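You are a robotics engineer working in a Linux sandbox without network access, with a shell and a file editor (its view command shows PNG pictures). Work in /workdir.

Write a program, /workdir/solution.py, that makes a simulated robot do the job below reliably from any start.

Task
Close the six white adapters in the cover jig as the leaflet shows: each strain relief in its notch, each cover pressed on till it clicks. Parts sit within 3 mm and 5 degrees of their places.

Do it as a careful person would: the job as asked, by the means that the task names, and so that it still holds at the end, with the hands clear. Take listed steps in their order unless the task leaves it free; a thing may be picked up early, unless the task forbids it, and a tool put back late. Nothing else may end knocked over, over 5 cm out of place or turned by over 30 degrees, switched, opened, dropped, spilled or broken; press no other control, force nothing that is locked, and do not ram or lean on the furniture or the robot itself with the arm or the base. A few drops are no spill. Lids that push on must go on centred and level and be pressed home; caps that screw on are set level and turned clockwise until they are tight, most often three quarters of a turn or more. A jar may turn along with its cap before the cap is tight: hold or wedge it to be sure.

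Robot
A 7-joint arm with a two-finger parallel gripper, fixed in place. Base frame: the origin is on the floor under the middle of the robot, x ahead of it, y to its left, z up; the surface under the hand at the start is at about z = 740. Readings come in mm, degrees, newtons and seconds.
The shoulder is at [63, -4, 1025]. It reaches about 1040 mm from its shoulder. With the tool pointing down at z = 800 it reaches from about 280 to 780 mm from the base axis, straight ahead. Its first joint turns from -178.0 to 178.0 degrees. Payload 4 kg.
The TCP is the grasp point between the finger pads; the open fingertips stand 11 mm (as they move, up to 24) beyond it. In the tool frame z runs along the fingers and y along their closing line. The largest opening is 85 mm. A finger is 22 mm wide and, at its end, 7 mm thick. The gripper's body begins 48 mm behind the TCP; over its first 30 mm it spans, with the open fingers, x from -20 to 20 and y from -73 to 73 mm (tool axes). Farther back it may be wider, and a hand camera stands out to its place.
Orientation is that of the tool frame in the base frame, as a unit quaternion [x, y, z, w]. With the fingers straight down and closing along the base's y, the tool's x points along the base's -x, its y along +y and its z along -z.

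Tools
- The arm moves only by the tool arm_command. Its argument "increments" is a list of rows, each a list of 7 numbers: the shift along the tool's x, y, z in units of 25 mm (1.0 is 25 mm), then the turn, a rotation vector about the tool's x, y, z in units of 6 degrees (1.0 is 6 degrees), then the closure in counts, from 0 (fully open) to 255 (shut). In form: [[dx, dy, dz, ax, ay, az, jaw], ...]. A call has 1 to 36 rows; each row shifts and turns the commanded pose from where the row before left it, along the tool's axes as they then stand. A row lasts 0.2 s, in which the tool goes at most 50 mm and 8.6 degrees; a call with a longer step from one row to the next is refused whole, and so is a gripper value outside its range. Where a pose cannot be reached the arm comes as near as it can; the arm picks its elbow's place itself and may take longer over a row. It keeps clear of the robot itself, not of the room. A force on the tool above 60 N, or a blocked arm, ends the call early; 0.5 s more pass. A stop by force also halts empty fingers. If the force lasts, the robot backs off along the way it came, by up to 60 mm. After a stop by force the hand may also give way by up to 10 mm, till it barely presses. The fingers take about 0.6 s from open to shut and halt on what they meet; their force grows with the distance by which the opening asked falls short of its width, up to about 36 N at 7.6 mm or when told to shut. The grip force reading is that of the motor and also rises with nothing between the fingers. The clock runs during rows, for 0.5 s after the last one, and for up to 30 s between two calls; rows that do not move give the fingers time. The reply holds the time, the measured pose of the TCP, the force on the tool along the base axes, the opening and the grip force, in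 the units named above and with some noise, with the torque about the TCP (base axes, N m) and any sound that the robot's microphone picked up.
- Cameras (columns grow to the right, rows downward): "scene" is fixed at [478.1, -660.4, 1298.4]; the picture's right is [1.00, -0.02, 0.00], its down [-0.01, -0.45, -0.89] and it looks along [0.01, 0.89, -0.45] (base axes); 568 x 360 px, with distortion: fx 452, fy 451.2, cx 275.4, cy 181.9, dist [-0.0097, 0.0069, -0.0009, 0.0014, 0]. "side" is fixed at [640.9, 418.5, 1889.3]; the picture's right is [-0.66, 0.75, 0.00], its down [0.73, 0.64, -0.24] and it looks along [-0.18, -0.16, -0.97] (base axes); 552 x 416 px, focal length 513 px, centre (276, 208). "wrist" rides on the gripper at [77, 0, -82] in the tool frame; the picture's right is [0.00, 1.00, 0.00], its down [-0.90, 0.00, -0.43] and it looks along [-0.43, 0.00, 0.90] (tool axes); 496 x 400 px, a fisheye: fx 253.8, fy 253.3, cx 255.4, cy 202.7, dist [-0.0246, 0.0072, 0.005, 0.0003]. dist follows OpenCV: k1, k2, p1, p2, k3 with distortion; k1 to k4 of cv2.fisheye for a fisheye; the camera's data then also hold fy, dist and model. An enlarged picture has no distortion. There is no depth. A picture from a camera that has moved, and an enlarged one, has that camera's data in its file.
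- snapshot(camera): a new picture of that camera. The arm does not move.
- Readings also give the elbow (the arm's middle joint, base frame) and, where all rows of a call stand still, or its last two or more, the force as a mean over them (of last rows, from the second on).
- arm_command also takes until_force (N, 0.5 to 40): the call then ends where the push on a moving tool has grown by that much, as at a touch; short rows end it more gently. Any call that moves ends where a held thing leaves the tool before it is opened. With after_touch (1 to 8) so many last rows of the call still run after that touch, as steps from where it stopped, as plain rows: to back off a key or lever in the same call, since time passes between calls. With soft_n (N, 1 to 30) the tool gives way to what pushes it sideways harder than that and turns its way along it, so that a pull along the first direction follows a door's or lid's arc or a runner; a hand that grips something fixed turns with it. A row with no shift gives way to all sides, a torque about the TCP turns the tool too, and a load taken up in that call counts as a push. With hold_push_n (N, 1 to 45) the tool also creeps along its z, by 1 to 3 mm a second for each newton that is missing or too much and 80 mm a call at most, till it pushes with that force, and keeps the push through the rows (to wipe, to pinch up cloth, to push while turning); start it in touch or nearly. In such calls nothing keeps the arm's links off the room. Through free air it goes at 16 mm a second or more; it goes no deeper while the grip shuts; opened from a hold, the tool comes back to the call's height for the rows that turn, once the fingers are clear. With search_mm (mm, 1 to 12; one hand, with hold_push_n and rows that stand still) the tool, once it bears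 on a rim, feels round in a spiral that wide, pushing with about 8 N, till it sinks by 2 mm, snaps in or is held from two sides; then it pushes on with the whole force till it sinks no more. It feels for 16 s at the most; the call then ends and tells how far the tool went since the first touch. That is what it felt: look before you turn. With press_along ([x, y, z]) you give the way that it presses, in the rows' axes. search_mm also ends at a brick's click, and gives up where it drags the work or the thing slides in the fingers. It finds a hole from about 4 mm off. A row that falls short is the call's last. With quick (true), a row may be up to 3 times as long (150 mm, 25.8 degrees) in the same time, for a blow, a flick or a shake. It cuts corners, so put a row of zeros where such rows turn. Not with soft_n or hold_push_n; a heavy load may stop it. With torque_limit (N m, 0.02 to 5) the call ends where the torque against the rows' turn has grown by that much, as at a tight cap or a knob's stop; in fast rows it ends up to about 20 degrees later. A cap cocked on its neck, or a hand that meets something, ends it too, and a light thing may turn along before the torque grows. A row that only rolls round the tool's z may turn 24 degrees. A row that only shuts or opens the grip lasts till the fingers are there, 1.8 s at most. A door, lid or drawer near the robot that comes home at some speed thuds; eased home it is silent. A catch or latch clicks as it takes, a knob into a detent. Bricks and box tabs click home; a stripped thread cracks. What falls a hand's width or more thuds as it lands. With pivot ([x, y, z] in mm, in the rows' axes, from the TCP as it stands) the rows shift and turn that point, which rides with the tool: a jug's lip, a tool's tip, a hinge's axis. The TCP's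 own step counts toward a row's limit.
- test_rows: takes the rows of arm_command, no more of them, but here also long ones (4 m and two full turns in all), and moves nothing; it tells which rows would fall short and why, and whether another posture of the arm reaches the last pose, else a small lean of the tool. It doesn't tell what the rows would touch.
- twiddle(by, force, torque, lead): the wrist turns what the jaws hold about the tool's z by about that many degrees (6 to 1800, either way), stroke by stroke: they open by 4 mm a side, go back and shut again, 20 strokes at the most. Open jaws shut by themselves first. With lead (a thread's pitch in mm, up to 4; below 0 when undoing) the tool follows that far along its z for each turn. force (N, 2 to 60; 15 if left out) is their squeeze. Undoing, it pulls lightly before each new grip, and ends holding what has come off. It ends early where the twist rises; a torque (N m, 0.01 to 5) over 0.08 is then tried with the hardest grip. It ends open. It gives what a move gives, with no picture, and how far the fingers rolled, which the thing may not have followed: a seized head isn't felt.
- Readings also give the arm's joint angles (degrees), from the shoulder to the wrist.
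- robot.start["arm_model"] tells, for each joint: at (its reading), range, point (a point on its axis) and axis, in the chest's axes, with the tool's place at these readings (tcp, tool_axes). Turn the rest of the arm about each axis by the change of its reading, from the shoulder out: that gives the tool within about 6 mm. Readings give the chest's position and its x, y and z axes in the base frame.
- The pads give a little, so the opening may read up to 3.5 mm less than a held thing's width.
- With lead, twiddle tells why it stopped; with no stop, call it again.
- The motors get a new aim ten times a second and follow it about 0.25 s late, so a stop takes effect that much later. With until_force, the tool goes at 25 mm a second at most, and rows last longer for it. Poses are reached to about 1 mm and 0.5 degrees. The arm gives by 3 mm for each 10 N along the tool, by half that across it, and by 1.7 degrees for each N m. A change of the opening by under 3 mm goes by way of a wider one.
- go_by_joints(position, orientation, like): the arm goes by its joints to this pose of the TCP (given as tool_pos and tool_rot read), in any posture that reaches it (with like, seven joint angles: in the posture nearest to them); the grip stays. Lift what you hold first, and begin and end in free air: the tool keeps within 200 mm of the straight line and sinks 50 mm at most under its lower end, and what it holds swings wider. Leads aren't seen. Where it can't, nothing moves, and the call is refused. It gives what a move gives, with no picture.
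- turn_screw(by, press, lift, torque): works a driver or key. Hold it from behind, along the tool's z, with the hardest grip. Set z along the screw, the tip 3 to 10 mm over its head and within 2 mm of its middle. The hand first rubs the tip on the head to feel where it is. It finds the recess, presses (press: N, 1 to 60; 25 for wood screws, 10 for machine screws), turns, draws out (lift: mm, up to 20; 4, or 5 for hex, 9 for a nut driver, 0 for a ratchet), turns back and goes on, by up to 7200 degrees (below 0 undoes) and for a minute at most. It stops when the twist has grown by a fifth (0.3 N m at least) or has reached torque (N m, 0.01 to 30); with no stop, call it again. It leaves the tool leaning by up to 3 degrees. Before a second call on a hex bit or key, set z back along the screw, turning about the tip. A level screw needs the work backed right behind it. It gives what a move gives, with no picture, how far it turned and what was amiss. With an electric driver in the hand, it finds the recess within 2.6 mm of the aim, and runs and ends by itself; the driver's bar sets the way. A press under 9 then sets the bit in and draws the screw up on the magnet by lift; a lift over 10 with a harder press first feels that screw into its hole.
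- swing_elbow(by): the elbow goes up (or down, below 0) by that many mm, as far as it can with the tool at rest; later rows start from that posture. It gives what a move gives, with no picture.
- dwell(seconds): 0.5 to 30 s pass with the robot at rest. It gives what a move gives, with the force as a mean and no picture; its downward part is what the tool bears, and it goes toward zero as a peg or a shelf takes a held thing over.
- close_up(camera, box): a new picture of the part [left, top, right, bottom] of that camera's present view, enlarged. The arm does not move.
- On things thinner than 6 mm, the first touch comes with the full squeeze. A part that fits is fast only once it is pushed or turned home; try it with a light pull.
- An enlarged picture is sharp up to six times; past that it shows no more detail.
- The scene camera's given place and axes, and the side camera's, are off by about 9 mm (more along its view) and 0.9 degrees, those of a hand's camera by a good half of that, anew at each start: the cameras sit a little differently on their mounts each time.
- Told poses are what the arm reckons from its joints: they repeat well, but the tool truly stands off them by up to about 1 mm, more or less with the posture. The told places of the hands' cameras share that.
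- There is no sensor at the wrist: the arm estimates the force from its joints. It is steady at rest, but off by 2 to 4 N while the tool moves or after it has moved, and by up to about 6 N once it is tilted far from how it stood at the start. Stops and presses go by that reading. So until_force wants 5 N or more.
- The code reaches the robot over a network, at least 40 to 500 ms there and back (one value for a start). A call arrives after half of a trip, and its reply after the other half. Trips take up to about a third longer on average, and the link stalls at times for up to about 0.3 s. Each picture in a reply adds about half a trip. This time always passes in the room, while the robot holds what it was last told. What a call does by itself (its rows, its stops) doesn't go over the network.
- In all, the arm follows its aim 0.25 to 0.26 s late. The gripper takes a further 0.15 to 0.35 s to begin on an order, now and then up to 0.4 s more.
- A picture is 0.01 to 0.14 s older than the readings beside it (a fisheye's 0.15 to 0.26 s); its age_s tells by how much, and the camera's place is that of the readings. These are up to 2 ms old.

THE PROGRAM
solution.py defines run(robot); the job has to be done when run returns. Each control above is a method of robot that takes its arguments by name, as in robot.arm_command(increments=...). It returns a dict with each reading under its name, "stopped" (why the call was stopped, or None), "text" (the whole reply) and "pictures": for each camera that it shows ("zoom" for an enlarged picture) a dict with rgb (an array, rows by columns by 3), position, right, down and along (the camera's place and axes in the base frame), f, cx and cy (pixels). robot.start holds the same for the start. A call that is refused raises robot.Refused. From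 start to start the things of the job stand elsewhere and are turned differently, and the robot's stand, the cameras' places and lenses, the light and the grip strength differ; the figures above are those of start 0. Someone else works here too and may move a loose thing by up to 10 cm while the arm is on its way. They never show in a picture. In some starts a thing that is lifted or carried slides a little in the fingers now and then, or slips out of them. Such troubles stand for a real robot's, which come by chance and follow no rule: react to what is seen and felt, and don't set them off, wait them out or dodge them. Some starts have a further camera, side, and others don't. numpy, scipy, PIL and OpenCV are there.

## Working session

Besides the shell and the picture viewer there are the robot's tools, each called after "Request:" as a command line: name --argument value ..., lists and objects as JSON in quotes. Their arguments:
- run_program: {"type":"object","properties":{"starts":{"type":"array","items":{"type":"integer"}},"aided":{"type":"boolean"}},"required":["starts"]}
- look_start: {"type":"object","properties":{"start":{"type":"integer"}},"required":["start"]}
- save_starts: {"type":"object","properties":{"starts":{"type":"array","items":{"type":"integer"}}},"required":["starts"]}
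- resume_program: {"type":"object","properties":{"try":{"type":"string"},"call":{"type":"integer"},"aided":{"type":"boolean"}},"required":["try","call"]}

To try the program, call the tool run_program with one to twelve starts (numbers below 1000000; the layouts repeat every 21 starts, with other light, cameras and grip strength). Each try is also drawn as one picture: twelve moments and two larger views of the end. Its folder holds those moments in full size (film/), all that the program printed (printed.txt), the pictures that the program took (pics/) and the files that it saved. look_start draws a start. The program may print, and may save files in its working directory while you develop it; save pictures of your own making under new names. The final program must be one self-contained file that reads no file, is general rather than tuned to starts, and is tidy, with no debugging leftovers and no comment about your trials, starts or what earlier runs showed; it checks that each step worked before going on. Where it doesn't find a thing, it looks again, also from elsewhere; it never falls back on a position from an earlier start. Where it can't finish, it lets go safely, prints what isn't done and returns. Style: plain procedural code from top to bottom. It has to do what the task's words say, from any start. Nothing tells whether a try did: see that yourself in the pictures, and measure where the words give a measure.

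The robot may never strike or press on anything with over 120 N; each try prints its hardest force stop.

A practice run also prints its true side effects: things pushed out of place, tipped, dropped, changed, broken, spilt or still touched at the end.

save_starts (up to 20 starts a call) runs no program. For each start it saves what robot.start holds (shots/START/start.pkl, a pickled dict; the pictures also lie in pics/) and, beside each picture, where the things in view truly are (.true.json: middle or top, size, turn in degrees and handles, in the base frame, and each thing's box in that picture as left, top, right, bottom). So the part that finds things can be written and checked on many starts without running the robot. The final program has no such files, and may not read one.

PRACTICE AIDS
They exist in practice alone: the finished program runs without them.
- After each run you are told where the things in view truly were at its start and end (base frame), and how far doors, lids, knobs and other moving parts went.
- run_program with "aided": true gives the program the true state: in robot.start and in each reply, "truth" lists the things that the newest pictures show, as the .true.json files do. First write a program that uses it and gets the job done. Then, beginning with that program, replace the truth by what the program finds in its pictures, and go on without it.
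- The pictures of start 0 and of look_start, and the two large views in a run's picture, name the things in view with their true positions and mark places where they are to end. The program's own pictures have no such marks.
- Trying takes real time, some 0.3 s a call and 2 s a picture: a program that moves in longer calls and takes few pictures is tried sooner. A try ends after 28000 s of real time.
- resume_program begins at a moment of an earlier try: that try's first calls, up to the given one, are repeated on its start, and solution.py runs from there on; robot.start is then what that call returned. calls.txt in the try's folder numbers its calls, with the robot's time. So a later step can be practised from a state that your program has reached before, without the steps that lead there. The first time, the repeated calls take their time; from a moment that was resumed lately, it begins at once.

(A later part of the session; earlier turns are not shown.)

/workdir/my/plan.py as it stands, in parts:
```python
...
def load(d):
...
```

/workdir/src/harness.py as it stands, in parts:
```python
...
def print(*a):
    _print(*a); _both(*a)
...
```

Request:
run_program --starts '[20,200,201,202,203,204,205,206,207,208,210,211]' --aided false

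```text
start 20: the program ran to its end; ended at 734 s after 442 calls; force stops 0; side effects: none; picture: runs/045_start20/film.png
truly, at the start (base frame, mm): open white adapter middle [260.0, 535.0, 764.0], turned -45.0 degrees; open white adapter middle [320.0, 474.0, 764.0], turned -45.0 degrees; open white adapter middle [381.0, 414.0, 764.0], turned -45.0 degrees; open white adapter middle [442.0, 353.0, 764.0], turned -45.0 degrees; open white adapter middle [503.0, 292.0, 764.0], turned -45.0 degrees; open white adapter middle [564.0, 231.0, 764.0], turned -45.0 degrees; white strain relief middle [212.0, 472.0, 753.0], turned -57.0 degrees; white strain relief middle [276.0, 407.0, 753.0], turned -35.0 degrees; white strain relief middle [334.0, 350.0, 753.0], turned -53.0 degrees; white strain relief middle [399.0, 285.0, 753.0], turned -31.0 degrees; white strain relief middle [455.0, 228.0, 753.0], turned -55.0 degrees; white strain relief middle [520.0, 164.0, 753.0], turned -36.0 degrees; white adapter cover middle [40.0, 539.0, 749.0], turned -145.0 degrees; white adapter cover middle [151.0, 628.0, 749.0], turned -91.0 degrees; white adapter cover middle [342.0, 724.0, 749.0], turned 5.0 degrees; white adapter cover middle [741.0, 306.0, 749.0], turned -40.0 degrees
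truly, at the end (base frame, mm): open white adapter middle [260.0, 535.0, 764.0], turned -45.0 degrees; open white adapter middle [320.0, 474.0, 764.0], turned -45.0 degrees; open white adapter middle [381.0, 413.0, 764.0], turned -45.0 degrees; open white adapter middle [442.0, 353.0, 764.0], turned -45.0 degrees; open white adapter middle [503.0, 292.0, 764.0], turned -45.0 degrees; open white adapter middle [564.0, 231.0, 764.0], turned -44.0 degrees; white strain relief middle [230.0, 484.0, 765.0], turned -46.0 degrees; white strain relief middle [291.0, 422.0, 765.0], turned -45.0 degrees; white strain relief middle [352.0, 361.0, 765.0], turned -46.0 degrees; white strain relief middle [412.0, 300.0, 765.0], turned -45.0 degrees; white strain relief middle [473.0, 240.0, 766.0], turned -45.0 degrees; white strain relief middle [535.0, 179.0, 765.0], turned -46.0 degrees; white adapter cover middle [260.0, 535.0, 776.0], turned -45.0 degrees; white adapter cover middle [320.0, 474.0, 776.0], turned -45.0 degrees; white adapter cover middle [381.0, 413.0, 776.0], turned -45.0 degrees; white adapter cover middle [442.0, 353.0, 776.0], turned -45.0 degrees
6 of 6 adapters are closed.

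start 200: the program ran to its end; ended at 717 s after 459 calls; force stops 0; side effects: none; picture: runs/045_start200/film.png
truly, at the start (base frame, mm): open white adapter middle [512.0, 295.0, 764.0], turned -90.0 degrees; open white adapter middle [512.0, 209.0, 764.0], turned -90.0 degrees; open white adapter middle [512.0, 123.0, 764.0], turned -90.0 degrees; open white adapter middle [512.0, 37.0, 764.0], turned -90.0 degrees; open white adapter middle [512.0, -49.0, 764.0], turned -90.0 degrees; open white adapter middle [512.0, -135.0, 764.0], turned -90.0 degrees; white strain relief middle [433.0, 284.0, 753.0], turned -102.0 degrees; white strain relief middle [433.0, 192.0, 753.0], turned -80.0 degrees; white strain relief middle [433.0, 111.0, 753.0], turned -98.0 degrees; white strain relief middle [433.0, 19.0, 753.0], turned -76.0 degrees; white strain relief middle [433.0, -60.0, 753.0], turned -100.0 degrees; white strain relief middle [433.0, -151.0, 753.0], turned -81.0 degrees; white adapter cover middle [338.0, 433.0, 749.0], turned -141.0 degrees; white adapter cover middle [713.0, 362.0, 749.0], turned -82.0 degrees; white adapter cover middle [695.0, 480.0, 749.0], turned -99.0 degrees; white adapter cover middle [689.0, -287.0, 749.0], turned 100.0 degrees
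truly, at the end (base frame, mm): open white adapter middle [512.0, 295.0, 764.0], turned -90.0 degrees; open white adapter middle [512.0, 208.0, 764.0], turned -90.0 degrees; open white adapter middle [512.0, 123.0, 764.0], turned -90.0 degrees; open white adapter middle [513.0, 37.0, 764.0], turned -90.0 degrees; open white adapter middle [512.0, -49.0, 764.0], turned -90.0 degrees; open white adapter middle [513.0, -135.0, 764.0], turned -90.0 degrees; white strain relief middle [454.0, 279.0, 766.0], turned -90.0 degrees; white strain relief middle [454.0, 192.0, 765.0], turned -90.0 degrees; white strain relief middle [454.0, 107.0, 765.0], turned -91.0 degrees; white strain relief middle [455.0, 21.0, 765.0], turned -92.0 degrees; white strain relief middle [455.0, -65.0, 766.0], turned -91.0 degrees; white strain relief middle [455.0, -151.0, 765.0], turned -91.0 degrees; white adapter cover middle [512.0, 295.0, 776.0], turned -91.0 degrees; white adapter cover middle [512.0, 123.0, 776.0], turned -90.0 degrees; white adapter cover middle [512.0, 208.0, 776.0], turned -90.0 degrees; white adapter cover middle [513.0, 37.0, 776.0], turned -90.0 degrees
Setback: a cover is no longer where it was
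6 of 6 adapters are closed.

start 201: the program ran to its end; ended at 831 s after 496 calls; force stops 0; side effects: none; picture: runs/045_start201/film.png
truly, at the start (base frame, mm): open white adapter middle [366.0, 571.0, 764.0], turned -45.0 degrees; open white adapter middle [426.0, 510.0, 764.0], turned -45.0 degrees; open white adapter middle [487.0, 449.0, 764.0], turned -45.0 degrees; open white adapter middle [548.0, 388.0, 764.0], turned -45.0 degrees; open white adapter middle [609.0, 327.0, 764.0], turned -45.0 degrees; open white adapter middle [670.0, 267.0, 764.0], turned -45.0 degrees; white strain relief middle [318.0, 507.0, 753.0], turned -57.0 degrees; white strain relief middle [383.0, 442.0, 753.0], turned -35.0 degrees; white strain relief middle [440.0, 385.0, 753.0], turned -53.0 degrees; white strain relief middle [505.0, 320.0, 753.0], turned -31.0 degrees; white strain relief middle [561.0, 264.0, 753.0], turned -55.0 degrees; white strain relief middle [626.0, 199.0, 753.0], turned -36.0 degrees; white adapter cover middle [125.0, 545.0, 749.0], turned -171.0 degrees; white adapter cover middle [264.0, 672.0, 749.0], turned -176.0 degrees; white adapter cover middle [450.0, 752.0, 749.0], turned 85.0 degrees; white adapter cover middle [862.0, 333.0, 749.0], turned 129.0 degrees
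truly, at the end (base frame, mm): open white adapter middle [366.0, 571.0, 764.0], turned -45.0 degrees; open white adapter middle [426.0, 510.0, 764.0], turned -46.0 degrees; open white adapter middle [487.0, 449.0, 764.0], turned -45.0 degrees; open white adapter middle [548.0, 388.0, 764.0], turned -46.0 degrees; open white adapter middle [609.0, 328.0, 764.0], turned -45.0 degrees; open white adapter middle [670.0, 267.0, 764.0], turned -45.0 degrees; white strain relief middle [336.0, 519.0, 765.0], turned -46.0 degrees; white strain relief middle [396.0, 458.0, 765.0], turned -48.0 degrees; white strain relief middle [458.0, 397.0, 765.0], turned -44.0 degrees; white strain relief middle [517.0, 336.0, 765.0], turned -47.0 degrees; white strain relief middle [579.0, 276.0, 766.0], turned -46.0 degrees; white strain relief middle [640.0, 215.0, 765.0], turned -46.0 degrees; white adapter cover middle [366.0, 571.0, 776.0], turned -45.0 degrees; white adapter cover middle [426.0, 510.0, 776.0], turned -46.0 degrees; white adapter cover middle [487.0, 449.0, 776.0], turned -45.0 degrees; white adapter cover middle [548.0, 388.0, 776.0], turned -46.0 degrees
Setback: the hand did not get where it should (stopped in row 9: the held thing left the tool; the commanded pose is now the measured one)
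6 of 6 adapters are closed.

start 202: the program ran to its end; ended at 704 s after 428 calls; force stops 0; side effects: none; picture: runs/045_start202/film.png
truly, at the start (base frame, mm): open white adapter middle [295.0, 500.0, 764.0], turned -45.0 degrees; open white adapter middle [356.0, 439.0, 764.0], turned -45.0 degrees; open white adapter middle [416.0, 378.0, 764.0], turned -45.0 degrees; open white adapter middle [477.0, 317.0, 764.0], turned -45.0 degrees; open white adapter middle [538.0, 257.0, 764.0], turned -45.0 degrees; open white adapter middle [599.0, 196.0, 764.0], turned -45.0 degrees; white strain relief middle [247.0, 437.0, 753.0], turned -57.0 degrees; white strain relief middle [312.0, 372.0, 753.0], turned -35.0 degrees; white strain relief middle [369.0, 314.0, 753.0], turned -53.0 degrees; white strain relief middle [434.0, 249.0, 753.0], turned -31.0 degrees; white strain relief middle [491.0, 193.0, 753.0], turned -55.0 degrees; white strain relief middle [555.0, 129.0, 753.0], turned -36.0 degrees; white adapter cover middle [194.0, 574.0, 749.0], turned 125.0 degrees; white adapter cover middle [89.0, 443.0, 749.0], turned 71.0 degrees; white adapter cover middle [359.0, 701.0, 749.0], turned 47.0 degrees; white adapter cover middle [777.0, 133.0, 749.0], turned 111.0 degrees
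truly, at the end (base frame, mm): open white adapter middle [295.0, 500.0, 764.0], turned -45.0 degrees; open white adapter middle [355.0, 438.0, 764.0], turned -45.0 degrees; open white adapter middle [417.0, 378.0, 764.0], turned -45.0 degrees; open white adapter middle [477.0, 318.0, 764.0], turned -45.0 degrees; open white adapter middle [539.0, 257.0, 764.0], turned -45.0 degrees; open white adapter middle [599.0, 196.0, 764.0], turned -45.0 degrees; white strain relief middle [266.0, 448.0, 766.0], turned -46.0 degrees; white strain relief middle [326.0, 386.0, 765.0], turned -45.0 degrees; white strain relief middle [387.0, 327.0, 765.0], turned -45.0 degrees; white strain relief middle [448.0, 265.0, 765.0], turned -45.0 degrees; white strain relief middle [509.0, 206.0, 765.0], turned -45.0 degrees; white strain relief middle [569.0, 143.0, 765.0], turned -45.0 degrees; white adapter cover middle [355.0, 438.0, 776.0], turned -46.0 degrees; white adapter cover middle [295.0, 500.0, 776.0], turned -45.0 degrees; white adapter cover middle [417.0, 378.0, 776.0], turned -45.0 degrees; white adapter cover middle [477.0, 318.0, 776.0], turned -45.0 degrees
6 of 6 adapters are closed.

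start 203: the program ran to its end; ended at 820 s after 494 calls; force stops 0; side effects: none; picture: runs/045_start203/film.png
truly, at the start (base frame, mm): open white adapter middle [366.0, 571.0, 764.0], turned -45.0 degrees; open white adapter middle [426.0, 510.0, 764.0], turned -45.0 degrees; open white adapter middle [487.0, 449.0, 764.0], turned -45.0 degrees; open white adapter middle [548.0, 388.0, 764.0], turned -45.0 degrees; open white adapter middle [609.0, 327.0, 764.0], turned -45.0 degrees; open white adapter middle [670.0, 267.0, 764.0], turned -45.0 degrees; white strain relief middle [318.0, 507.0, 753.0], turned -57.0 degrees; white strain relief middle [383.0, 442.0, 753.0], turned -35.0 degrees; white strain relief middle [440.0, 385.0, 753.0], turned -53.0 degrees; white strain relief middle [505.0, 320.0, 753.0], turned -31.0 degrees; white strain relief middle [561.0, 264.0, 753.0], turned -55.0 degrees; white strain relief middle [626.0, 199.0, 753.0], turned -36.0 degrees; white adapter cover middle [198.0, 515.0, 749.0], turned -51.0 degrees; white adapter cover middle [156.0, 728.0, 749.0], turned -60.0 degrees; white adapter cover middle [348.0, 795.0, 749.0], turned 37.0 degrees; white adapter cover middle [848.0, 325.0, 749.0], turned -124.0 degrees
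truly, at the end (base frame, mm): open white adapter middle [366.0, 571.0, 764.0], turned -45.0 degrees; open white adapter middle [426.0, 510.0, 764.0], turned -45.0 degrees; open white adapter middle [487.0, 449.0, 764.0], turned -45.0 degrees; open white adapter middle [548.0, 388.0, 764.0], turned -45.0 degrees; open white adapter middle [609.0, 327.0, 764.0], turned -45.0 degrees; open white adapter middle [670.0, 266.0, 764.0], turned -45.0 degrees; white strain relief middle [336.0, 519.0, 766.0], turned -45.0 degrees; white strain relief middle [397.0, 458.0, 765.0], turned -45.0 degrees; white strain relief middle [458.0, 397.0, 766.0], turned -47.0 degrees; white strain relief middle [519.0, 336.0, 766.0], turned -45.0 degrees; white strain relief middle [580.0, 276.0, 766.0], turned -46.0 degrees; white strain relief middle [640.0, 214.0, 766.0], turned -47.0 degrees; white adapter cover middle [366.0, 571.0, 776.0], turned -45.0 degrees; white adapter cover middle [426.0, 510.0, 776.0], turned -45.0 degrees; white adapter cover middle [487.0, 449.0, 776.0], turned -45.0 degrees; white adapter cover middle [548.0, 388.0, 776.0], turned -45.0 degrees
Setback: a cover is no longer where it was
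6 of 6 adapters are closed.

start 204: the program ran to its end; ended at 724 s after 384 calls; force stops 0; side effects: none; picture: runs/045_start204/film.png
truly, at the start (base frame, mm): open white adapter middle [512.0, 145.0, 764.0], turned -90.0 degrees; open white adapter middle [512.0, 59.0, 764.0], turned -90.0 degrees; open white adapter middle [512.0, -27.0, 764.0], turned -90.0 degrees; open white adapter middle [512.0, -113.0, 764.0], turned -90.0 degrees; open white adapter middle [512.0, -199.0, 764.0], turned -90.0 degrees; open white adapter middle [512.0, -285.0, 764.0], turned -90.0 degrees; white strain relief middle [433.0, 134.0, 753.0], turned -102.0 degrees; white strain relief middle [433.0, 43.0, 753.0], turned -80.0 degrees; white strain relief middle [433.0, -39.0, 753.0], turned -98.0 degrees; white strain relief middle [434.0, -131.0, 753.0], turned -76.0 degrees; white strain relief middle [433.0, -210.0, 753.0], turned -100.0 degrees; white strain relief middle [433.0, -301.0, 753.0], turned -81.0 degrees; white adapter cover middle [338.0, 280.0, 749.0], turned -81.0 degrees; white adapter cover middle [467.0, 312.0, 749.0], turned -29.0 degrees; white adapter cover middle [619.0, 267.0, 749.0], turned -20.0 degrees; white adapter cover middle [658.0, -429.0, 749.0], turned 22.0 degrees
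truly, at the end (base frame, mm): open white adapter middle [512.0, 145.0, 764.0], turned -90.0 degrees; open white adapter middle [512.0, 60.0, 764.0], turned -90.0 degrees; open white adapter middle [512.0, -27.0, 764.0], turned -90.0 degrees; open white adapter middle [512.0, -113.0, 764.0], turned -90.0 degrees; open white adapter middle [512.0, -199.0, 764.0], turned -90.0 degrees; open white adapter middle [512.0, -285.0, 764.0], turned -89.0 degrees; white strain relief middle [455.0, 130.0, 766.0], turned -91.0 degrees; white strain relief middle [454.0, 43.0, 766.0], turned -90.0 degrees; white strain relief middle [455.0, -43.0, 765.0], turned -91.0 degrees; white strain relief middle [455.0, -129.0, 765.0], turned -89.0 degrees; white strain relief middle [455.0, -215.0, 766.0], turned -90.0 degrees; white strain relief middle [455.0, -301.0, 765.0], turned -89.0 degrees; white adapter cover middle [512.0, 145.0, 776.0], turned -90.0 degrees; white adapter cover middle [512.0, 60.0, 776.0], turned -90.0 degrees; white adapter cover middle [512.0, -27.0, 776.0], turned -90.0 degrees; white adapter cover middle [512.0, -113.0, 776.0], turned -90.0 degrees
6 of 6 adapters are closed.

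start 205: the program ran to its end; ended at 828 s after 488 calls; force stops 0; side effects: none; picture: runs/045_start205/film.png
truly, at the start (base frame, mm): open white adapter middle [366.0, 500.0, 764.0], turned -45.0 degrees; open white adapter middle [426.0, 439.0, 764.0], turned -45.0 degrees; open white adapter middle [487.0, 378.0, 764.0], turned -45.0 degrees; open white adapter middle [548.0, 317.0, 764.0], turned -45.0 degrees; open white adapter middle [609.0, 257.0, 764.0], turned -45.0 degrees; open white adapter middle [670.0, 196.0, 764.0], turned -45.0 degrees; white strain relief middle [318.0, 437.0, 753.0], turned -57.0 degrees; white strain relief middle [383.0, 372.0, 753.0], turned -35.0 degrees; white strain relief middle [440.0, 314.0, 753.0], turned -53.0 degrees; white strain relief middle [505.0, 249.0, 753.0], turned -31.0 degrees; white strain relief middle [561.0, 193.0, 753.0], turned -55.0 degrees; white strain relief middle [626.0, 129.0, 753.0], turned -36.0 degrees; white adapter cover middle [155.0, 468.0, 749.0], turned 116.0 degrees; white adapter cover middle [225.0, 605.0, 749.0], turned 16.0 degrees; white adapter cover middle [292.0, 744.0, 749.0], turned -106.0 degrees; white adapter cover middle [800.0, 123.0, 749.0], turned -51.0 degrees
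truly, at the end (base frame, mm): open white adapter middle [365.0, 500.0, 764.0], turned -45.0 degrees; open white adapter middle [426.0, 439.0, 764.0], turned -45.0 degrees; open white adapter middle [487.0, 379.0, 764.0], turned -45.0 degrees; open white adapter middle [548.0, 317.0, 764.0], turned -45.0 degrees; open white adapter middle [609.0, 257.0, 764.0], turned -45.0 degrees; open white adapter middle [670.0, 196.0, 764.0], turned -45.0 degrees; white strain relief middle [335.0, 448.0, 765.0], turned -44.0 degrees; white strain relief middle [396.0, 387.0, 766.0], turned -45.0 degrees; white strain relief middle [458.0, 327.0, 765.0], turned -46.0 degrees; white strain relief middle [518.0, 265.0, 766.0], turned -44.0 degrees; white strain relief middle [580.0, 205.0, 766.0], turned -45.0 degrees; white strain relief middle [640.0, 144.0, 765.0], turned -45.0 degrees; white adapter cover middle [365.0, 500.0, 776.0], turned -46.0 degrees; white adapter cover middle [426.0, 439.0, 776.0], turned -45.0 degrees; white adapter cover middle [487.0, 379.0, 776.0], turned -45.0 degrees; white adapter cover middle [609.0, 257.0, 776.0], turned -45.0 degrees
6 of 6 adapters are closed.

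start 206: the program ran to its end; ended at 614 s after 390 calls; force stops 0; side effects: none; picture: runs/045_start206/film.png
truly, at the start (base frame, mm): open white adapter middle [512.0, 95.0, 764.0], turned -90.0 degrees; open white adapter middle [512.0, 9.0, 764.0], turned -90.0 degrees; open white adapter middle [512.0, -77.0, 764.0], turned -90.0 degrees; open white adapter middle [512.0, -163.0, 764.0], turned -90.0 degrees; open white adapter middle [512.0, -249.0, 764.0], turned -90.0 degrees; open white adapter middle [512.0, -335.0, 764.0], turned -90.0 degrees; white strain relief middle [433.0, 84.0, 753.0], turned -102.0 degrees; white strain relief middle [433.0, -7.0, 753.0], turned -80.0 degrees; white strain relief middle [433.0, -89.0, 753.0], turned -98.0 degrees; white strain relief middle [434.0, -181.0, 753.0], turned -76.0 degrees; white strain relief middle [433.0, -260.0, 753.0], turned -100.0 degrees; white strain relief middle [433.0, -351.0, 753.0], turned -81.0 degrees; white adapter cover middle [332.0, 183.0, 749.0], turned -159.0 degrees; white adapter cover middle [448.0, 234.0, 749.0], turned 156.0 degrees; white adapter cover middle [688.0, 182.0, 749.0], turned -136.0 degrees; white adapter cover middle [700.0, -495.0, 749.0], turned 66.0 degrees
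truly, at the end (base frame, mm): open white adapter middle [512.0, 94.0, 764.0], turned -90.0 degrees; open white adapter middle [512.0, 9.0, 764.0], turned -90.0 degrees; open white adapter middle [512.0, -77.0, 764.0], turned -90.0 degrees; open white adapter middle [512.0, -164.0, 764.0], turned -90.0 degrees; open white adapter middle [512.0, -249.0, 764.0], turned -90.0 degrees; open white adapter middle [512.0, -335.0, 764.0], turned -90.0 degrees; white strain relief middle [454.0, 78.0, 766.0], turned -90.0 degrees; white strain relief middle [454.0, -7.0, 766.0], turned -90.0 degrees; white strain relief middle [455.0, -93.0, 765.0], turned -91.0 degrees; white strain relief middle [454.0, -180.0, 765.0], turned -90.0 degrees; white strain relief middle [455.0, -265.0, 766.0], turned -91.0 degrees; white strain relief middle [454.0, -351.0, 765.0], turned -91.0 degrees; white adapter cover middle [512.0, 94.0, 776.0], turned -90.0 degrees; white adapter cover middle [512.0, 9.0, 776.0], turned -90.0 degrees; white adapter cover middle [512.0, -77.0, 776.0], turned -90.0 degrees; white adapter cover middle [512.0, -164.0, 776.0], turned -90.0 degrees
6 of 6 adapters are closed.

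start 207: the program ran to its end; ended at 630 s after 405 calls; force stops 0; side effects: none; picture: runs/045_start207/film.png
truly, at the start (base frame, mm): open white adapter middle [512.0, 245.0, 764.0], turned -90.0 degrees; open white adapter middle [512.0, 159.0, 764.0], turned -90.0 degrees; open white adapter middle [512.0, 73.0, 764.0], turned -90.0 degrees; open white adapter middle [512.0, -13.0, 764.0], turned -90.0 degrees; open white adapter middle [512.0, -99.0, 764.0], turned -90.0 degrees; open white adapter middle [512.0, -185.0, 764.0], turned -90.0 degrees; white strain relief middle [433.0, 234.0, 753.0], turned -102.0 degrees; white strain relief middle [433.0, 143.0, 753.0], turned -80.0 degrees; white strain relief middle [433.0, 61.0, 753.0], turned -98.0 degrees; white strain relief middle [433.0, -31.0, 753.0], turned -76.0 degrees; white strain relief middle [433.0, -110.0, 753.0], turned -100.0 degrees; white strain relief middle [433.0, -201.0, 753.0], turned -81.0 degrees; white adapter cover middle [346.0, 334.0, 749.0], turned -148.0 degrees; white adapter cover middle [512.0, 445.0, 749.0], turned -138.0 degrees; white adapter cover middle [662.0, 303.0, 749.0], turned 66.0 degrees; white adapter cover middle [692.0, -300.0, 749.0], turned 135.0 degrees
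truly, at the end (base frame, mm): open white adapter middle [512.0, 246.0, 764.0], turned -91.0 degrees; open white adapter middle [511.0, 160.0, 764.0], turned -91.0 degrees; open white adapter middle [512.0, 73.0, 764.0], turned -90.0 degrees; open white adapter middle [512.0, -12.0, 764.0], turned -91.0 degrees; open white adapter middle [512.0, -98.0, 764.0], turned -90.0 degrees; open white adapter middle [513.0, -184.0, 764.0], turned -91.0 degrees; white strain relief middle [455.0, 230.0, 766.0], turned -91.0 degrees; white strain relief middle [453.0, 144.0, 765.0], turned -91.0 degrees; white strain relief middle [454.0, 57.0, 765.0], turned -91.0 degrees; white strain relief middle [454.0, -28.0, 765.0], turned -89.0 degrees; white strain relief middle [454.0, -114.0, 765.0], turned -91.0 degrees; white strain relief middle [454.0, -200.0, 765.0], turned -92.0 degrees; white adapter cover middle [512.0, 246.0, 776.0], turned -91.0 degrees; white adapter cover middle [511.0, 160.0, 776.0], turned -91.0 degrees; white adapter cover middle [512.0, 73.0, 776.0], turned -90.0 degrees; white adapter cover middle [512.0, -12.0, 776.0], turned -91.0 degrees
6 of 6 adapters are closed.

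start 208: the program ran to its end; ended at 1051 s after 553 calls; force stops 0; side effects: none; picture: runs/045_start208/film.png
truly, at the start (base frame, mm): open white adapter middle [330.0, 606.0, 764.0], turned -45.0 degrees; open white adapter middle [391.0, 545.0, 764.0], turned -45.0 degrees; open white adapter middle [452.0, 484.0, 764.0], turned -45.0 degrees; open white adapter middle [513.0, 424.0, 764.0], turned -45.0 degrees; open white adapter middle [573.0, 363.0, 764.0], turned -45.0 degrees; open white adapter middle [634.0, 302.0, 764.0], turned -45.0 degrees; white strain relief middle [282.0, 543.0, 753.0], turned -57.0 degrees; white strain relief middle [347.0, 478.0, 753.0], turned -35.0 degrees; white strain relief middle [405.0, 420.0, 753.0], turned -53.0 degrees; white strain relief middle [470.0, 355.0, 753.0], turned -31.0 degrees; white strain relief middle [526.0, 299.0, 753.0], turned -55.0 degrees; white strain relief middle [590.0, 235.0, 753.0], turned -36.0 degrees; white adapter cover middle [94.0, 631.0, 749.0], turned -168.0 degrees; white adapter cover middle [222.0, 693.0, 749.0], turned 28.0 degrees; white adapter cover middle [396.0, 784.0, 749.0], turned -137.0 degrees; white adapter cover middle [832.0, 225.0, 749.0], turned 73.0 degrees
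truly, at the end (base frame, mm): open white adapter middle [330.0, 606.0, 764.0], turned -45.0 degrees; open white adapter middle [391.0, 545.0, 764.0], turned -45.0 degrees; open white adapter middle [452.0, 484.0, 764.0], turned -45.0 degrees; open white adapter middle [513.0, 423.0, 764.0], turned -45.0 degrees; open white adapter middle [574.0, 363.0, 764.0], turned -45.0 degrees; open white adapter middle [635.0, 302.0, 764.0], turned -45.0 degrees; white strain relief middle [301.0, 554.0, 765.0], turned -44.0 degrees; white strain relief middle [362.0, 493.0, 765.0], turned -44.0 degrees; white strain relief middle [423.0, 432.0, 765.0], turned -46.0 degrees; white strain relief middle [484.0, 371.0, 765.0], turned -45.0 degrees; white strain relief middle [544.0, 311.0, 766.0], turned -46.0 degrees; white strain relief middle [606.0, 249.0, 766.0], turned -45.0 degrees; white adapter cover middle [330.0, 606.0, 776.0], turned -45.0 degrees; white adapter cover middle [391.0, 545.0, 776.0], turned -45.0 degrees; white adapter cover middle [452.0, 484.0, 776.0], turned -45.0 degrees; white adapter cover middle [513.0, 423.0, 776.0], turned -45.0 degrees
Setback: the hand did not get where it should (stopped in row 5: the force on the tool changed by as much as was asked; the commanded pose now lies on the row's line, as far along as the tool got)
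6 of 6 adapters are closed.

start 210: the program ran to its end; ended at 648 s after 425 calls; force stops 0; side effects: none; picture: runs/045_start210/film.png
truly, at the start (base frame, mm): open white adapter middle [366.0, 500.0, 764.0], turned -45.0 degrees; open white adapter middle [426.0, 439.0, 764.0], turned -45.0 degrees; open white adapter middle [487.0, 378.0, 764.0], turned -45.0 degrees; open white adapter middle [548.0, 317.0, 764.0], turned -45.0 degrees; open white adapter middle [609.0, 257.0, 764.0], turned -45.0 degrees; open white adapter middle [670.0, 196.0, 764.0], turned -45.0 degrees; white strain relief middle [318.0, 437.0, 753.0], turned -57.0 degrees; white strain relief middle [383.0, 372.0, 753.0], turned -35.0 degrees; white strain relief middle [440.0, 314.0, 753.0], turned -53.0 degrees; white strain relief middle [505.0, 249.0, 753.0], turned -31.0 degrees; white strain relief middle [561.0, 193.0, 753.0], turned -55.0 degrees; white strain relief middle [626.0, 129.0, 753.0], turned -36.0 degrees; white adapter cover middle [188.0, 452.0, 749.0], turned 18.0 degrees; white adapter cover middle [225.0, 576.0, 749.0], turned 22.0 degrees; white adapter cover middle [406.0, 672.0, 749.0], turned 19.0 degrees; white adapter cover middle [898.0, 160.0, 749.0], turned 82.0 degrees
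truly, at the end (base frame, mm): open white adapter middle [365.0, 501.0, 764.0], turned -45.0 degrees; open white adapter middle [426.0, 440.0, 764.0], turned -45.0 degrees; open white adapter middle [487.0, 379.0, 764.0], turned -45.0 degrees; open white adapter middle [547.0, 317.0, 764.0], turned -46.0 degrees; open white adapter middle [608.0, 256.0, 764.0], turned -46.0 degrees; open white adapter middle [669.0, 196.0, 764.0], turned -45.0 degrees; white strain relief middle [336.0, 449.0, 765.0], turned -45.0 degrees; white strain relief middle [396.0, 388.0, 765.0], turned -46.0 degrees; white strain relief middle [457.0, 327.0, 766.0], turned -47.0 degrees; white strain relief middle [517.0, 265.0, 765.0], turned -45.0 degrees; white strain relief middle [578.0, 205.0, 766.0], turned -46.0 degrees; white strain relief middle [639.0, 144.0, 765.0], turned -45.0 degrees; white adapter cover middle [365.0, 501.0, 776.0], turned -45.0 degrees; white adapter cover middle [426.0, 440.0, 776.0], turned -45.0 degrees; white adapter cover middle [487.0, 379.0, 776.0], turned -45.0 degrees; white adapter cover middle [547.0, 317.0, 776.0], turned -45.0 degrees
6 of 6 adapters are closed.

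start 211: the program ran to its end; ended at 583 s after 397 calls; force stops 0; side effects: none; picture: runs/045_start211/film.png
truly, at the start (base frame, mm): open white adapter middle [260.0, 535.0, 764.0], turned -45.0 degrees; open white adapter middle [320.0, 474.0, 764.0], turned -45.0 degrees; open white adapter middle [381.0, 414.0, 764.0], turned -45.0 degrees; open white adapter middle [442.0, 353.0, 764.0], turned -45.0 degrees; open white adapter middle [503.0, 292.0, 764.0], turned -45.0 degrees; open white adapter middle [564.0, 231.0, 764.0], turned -45.0 degrees; white strain relief middle [212.0, 472.0, 753.0], turned -57.0 degrees; white strain relief middle [276.0, 407.0, 753.0], turned -35.0 degrees; white strain relief middle [334.0, 350.0, 753.0], turned -53.0 degrees; white strain relief middle [399.0, 285.0, 753.0], turned -31.0 degrees; white strain relief middle [455.0, 228.0, 753.0], turned -55.0 degrees; white strain relief middle [520.0, 164.0, 753.0], turned -36.0 degrees; white adapter cover middle [52.0, 554.0, 749.0], turned 23.0 degrees; white adapter cover middle [151.0, 629.0, 749.0], turned 41.0 degrees; white adapter cover middle [266.0, 717.0, 749.0], turned -177.0 degrees; white adapter cover middle [608.0, 117.0, 749.0], turned -55.0 degrees
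truly, at the end (base frame, mm): open white adapter middle [259.0, 536.0, 764.0], turned -45.0 degrees; open white adapter middle [320.0, 474.0, 764.0], turned -45.0 degrees; open white adapter middle [381.0, 414.0, 764.0], turned -45.0 degrees; open white adapter middle [442.0, 352.0, 764.0], turned -45.0 degrees; open white adapter middle [503.0, 292.0, 764.0], turned -45.0 degrees; open white adapter middle [564.0, 231.0, 764.0], turned -45.0 degrees; white strain relief middle [230.0, 484.0, 765.0], turned -44.0 degrees; white strain relief middle [291.0, 422.0, 766.0], turned -45.0 degrees; white strain relief middle [352.0, 362.0, 766.0], turned -46.0 degrees; white strain relief middle [412.0, 300.0, 765.0], turned -45.0 degrees; white strain relief middle [474.0, 240.0, 765.0], turned -46.0 degrees; white strain relief middle [534.0, 179.0, 765.0], turned -47.0 degrees; white adapter cover middle [259.0, 536.0, 776.0], turned -45.0 degrees; white adapter cover middle [320.0, 474.0, 776.0], turned -45.0 degrees; white adapter cover middle [381.0, 414.0, 776.0], turned -45.0 degrees; white adapter cover middle [503.0, 292.0, 776.0], turned -45.0 degrees
6 of 6 adapters are closed.
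```

View /workdir/runs/045_start20/film.png

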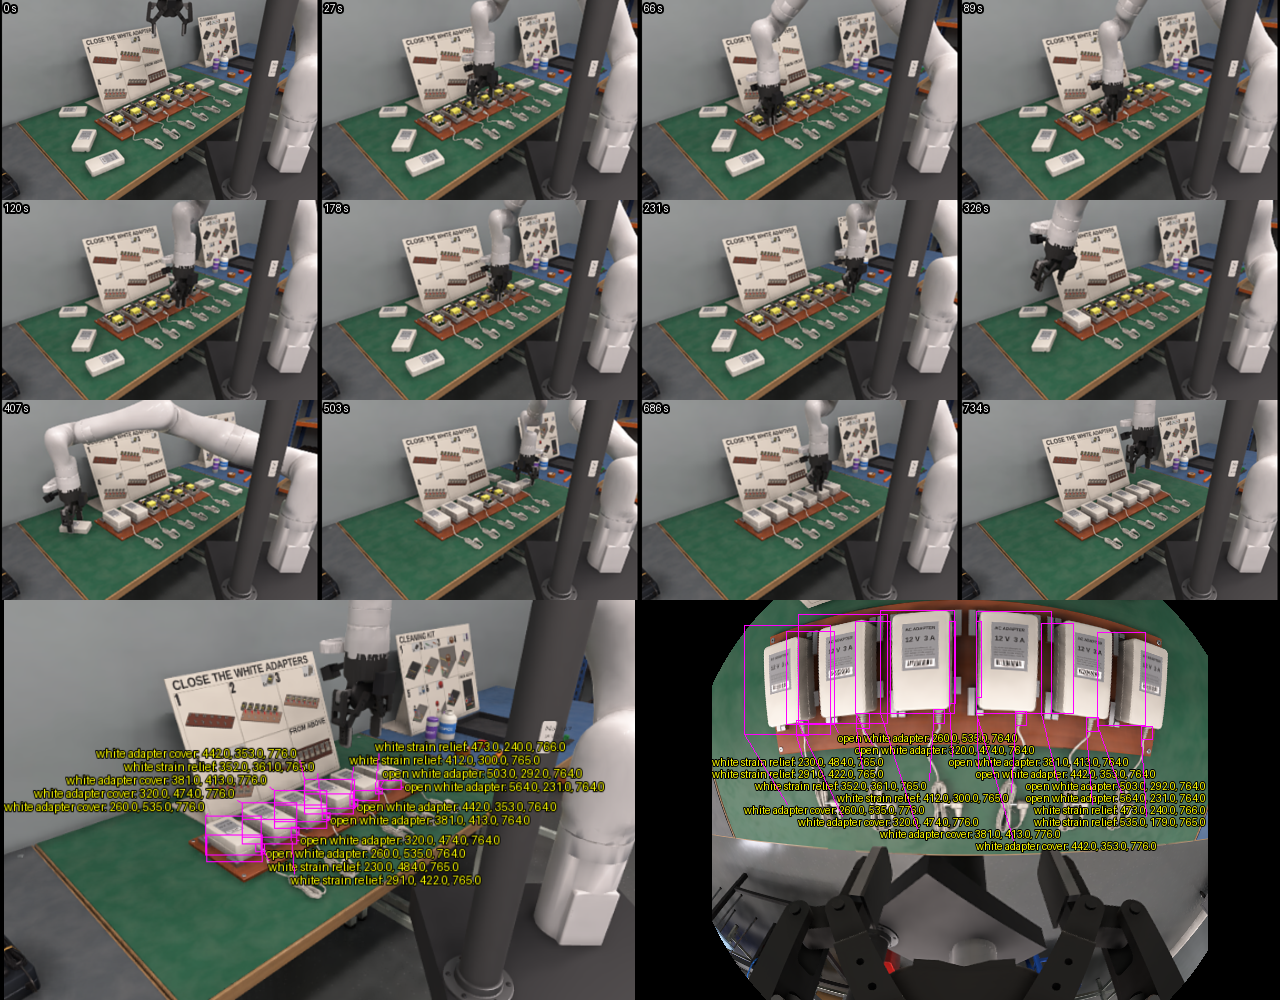

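```bash
cd /workdir; ls runs/045_start20 runs/045_start20/film; ls runs/045_start20/pics | tail -8; head -5 runs/045_start208/calls.txt | cut -c1-300; grep -n -iE 'stopp|left the' runs/045_start208/calls.txt | cut -c1-200 | head -60; cat my/pick.py
```

```text
runs/045_start20:
calls.txt
film
film.png
pics
printed.txt
solution.py

runs/045_start20/film:
00_0s.png
01_27s.png
02_66s.png
03_89s.png
04_120s.png
05_178s.png
06_231s.png
07_326s.png
08_407s.png
09_503s.png
10_686s.png
11_734s.png
474_zoom.json
474_zoom.png
486_zoom.json
486_zoom.png
488_zoom.json
488_zoom.png
490_zoom.json
490_zoom.png
1 2.0 s arm_command
2 10.1 s go_by_joints
3 12.7 s arm_command
4 13.0 s snapshot
5 15.3 s arm_command
import sys,pickle,numpy as np,cv2
# usage: run:call,call ...  or run:wireN
tiles=[]
for a in sys.argv[2:]:
    d,w=a.split(':'); L=pickle.load(open('runs/'+d+'/log.pkl','rb'))
    for k in w.split(','):
        vs=[v for v in L if v.get('tag') and v['tag'][0]==int(k[1:]) and v['tag'][1].startswith({'w':'wire','g':'gauge','c':'cover'}[k[0]])][-1:] if k[0].isalpha() else [v for v in L if v['call']==int(k)]
        for v in vs:
            S=int(sys.argv[1]); im=cv2.resize(v['rgb'],(S,S),interpolation=cv2.INTER_AREA); cv2.putText(im,f"{d[4:]} {k}",(4,14),0,0.5,(255,0,255),1); tiles.append(im)
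n=max(1,1300//S)
while len(tiles)%n and len(tiles)>n: tiles.append(tiles[0]*0)
cv2.imwrite('my/a.png',np.vstack([np.hstack(tiles[i:i+n]) for i in range(0,len(tiles),n)])[...,::-1])
```

```bash
cd /workdir; cat > my/ends.py <<'E'
import sys,glob,cv2,numpy as np
t=[]
for d in sorted(glob.glob(sys.argv[1])):
    im=cv2.imread(d+'/film.png')[600:790,712:1208]
    im=cv2.resize(im,None,fx=1.0,fy=1.0); cv2.putText(im,d.split('_')[-1],(4,14),0,0.5,(255,255,255),1); t.append(im)
while len(t)%3: t.append(t[0]*0)
cv2.imwrite('my/a.png',np.vstack([np.hstack(t[i:i+3]) for i in range(0,len(t),3)]))
E
python3 my/ends.py 'runs/045_*'; cat runs/045_start208/printed.txt; python3 - <<'E'
import glob,json
for d in ['045_start208','045_start201']:
    L=open(f'/workdir/runs/{d}/calls.txt').read().splitlines()
    print(d,len(L))
E
```

```text
Setback: the hand did not get where it should (stopped in row 5: the force on the tool changed by as much as was asked; the commanded pose now lies on the row's line, as far along as the tool got)
6 of 6 adapters are closed.
045_start208 553
045_start201 496
```

View /workdir/my/a.png

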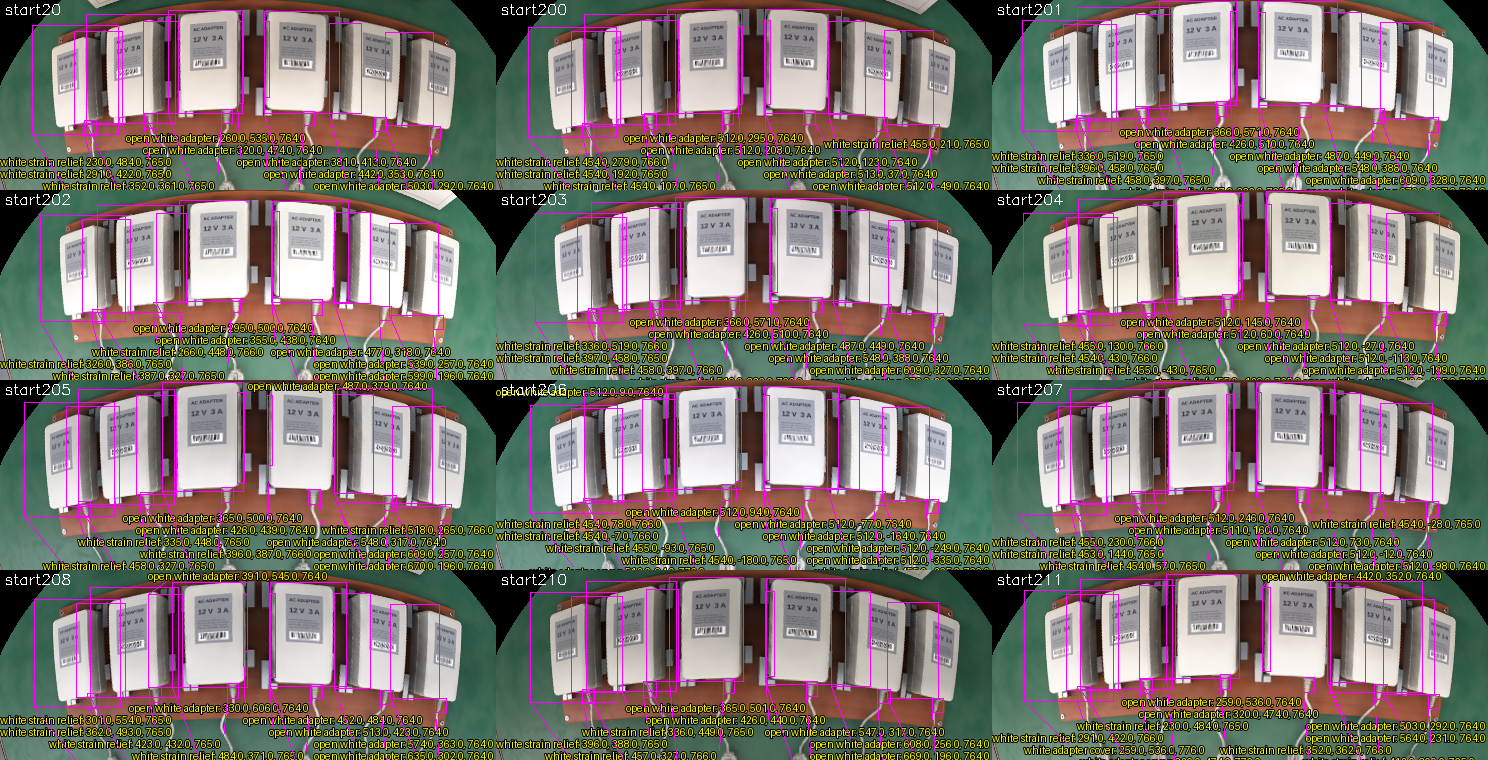

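View /workdir/runs/045_start208/film.png

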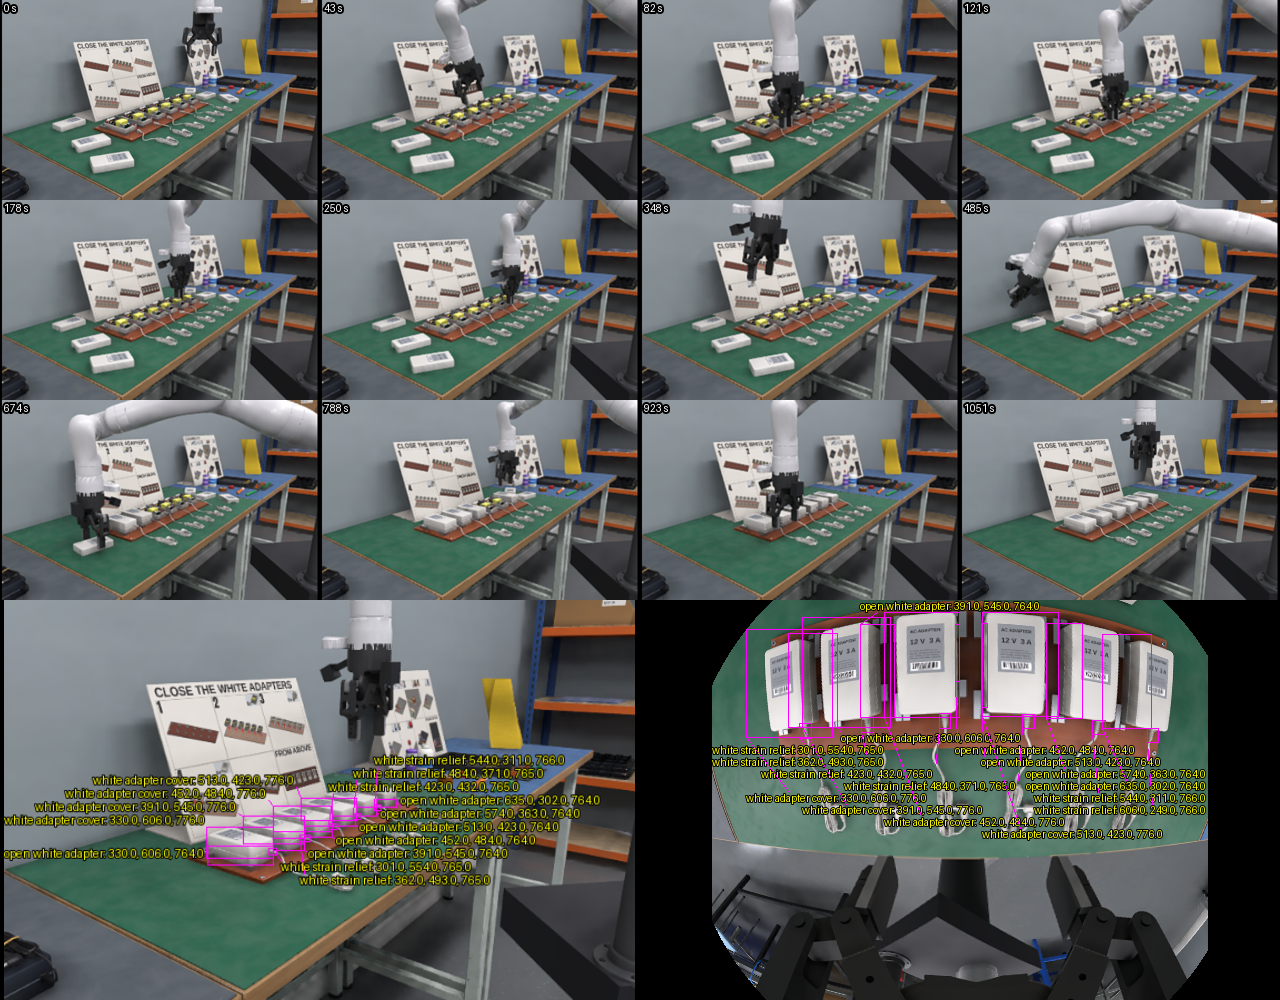

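```bash
cd /workdir; cat runs/045_start208/pics/$(ls runs/045_start208/pics | grep json | tail -1); echo; cat > my/seq.py <<'E'
import sys,glob,json,numpy as np,os
d=sys.argv[1]; ox,oy,yaw=map(float,sys.argv[2:5]); lo,hi=(int(a) for a in sys.argv[5:7])
c,s=np.cos(np.radians(yaw)),np.sin(np.radians(yaw))
for f in sorted(glob.glob(d+'/pics/*.json')):
    n=int(os.path.basename(f).split('_')[0])
    if not lo<=n<=hi: continue
    j=json.load(open(f)); p=np.array(j['position'])-[ox,oy,748]; a=np.array(j['along'])
    q=p+a*(15-p[2])/a[2]
    R=lambda v:np.array([c*v[0]+s*v[1],-s*v[0]+c*v[1],v[2]]).round()
    print(os.path.basename(f)[:-5],R(p),R(q)[:2],round(j['f']), end=' | ')
    print()
E
python3 my/seq.py runs/045_start208 482 454 45 0 900 | awk '{$1=$1};1' | paste - - | column -t -s$'\t' | cut -c1-130; awk '$4!="arm_command"' runs/045_start208/calls.txt | wc -l
```

```text
{"position": [659.8, 318.4, 934.0], "right": [0.7103, -0.7039, -0.0024], "down": [-0.6354, -0.6426, 0.4281], "along": [-0.3029, -0.3025, -0.9037], "f": 422.0, "cx": 251.5, "cy": 397.1, "age_s": 0.213}
186bash: column: command not found
```

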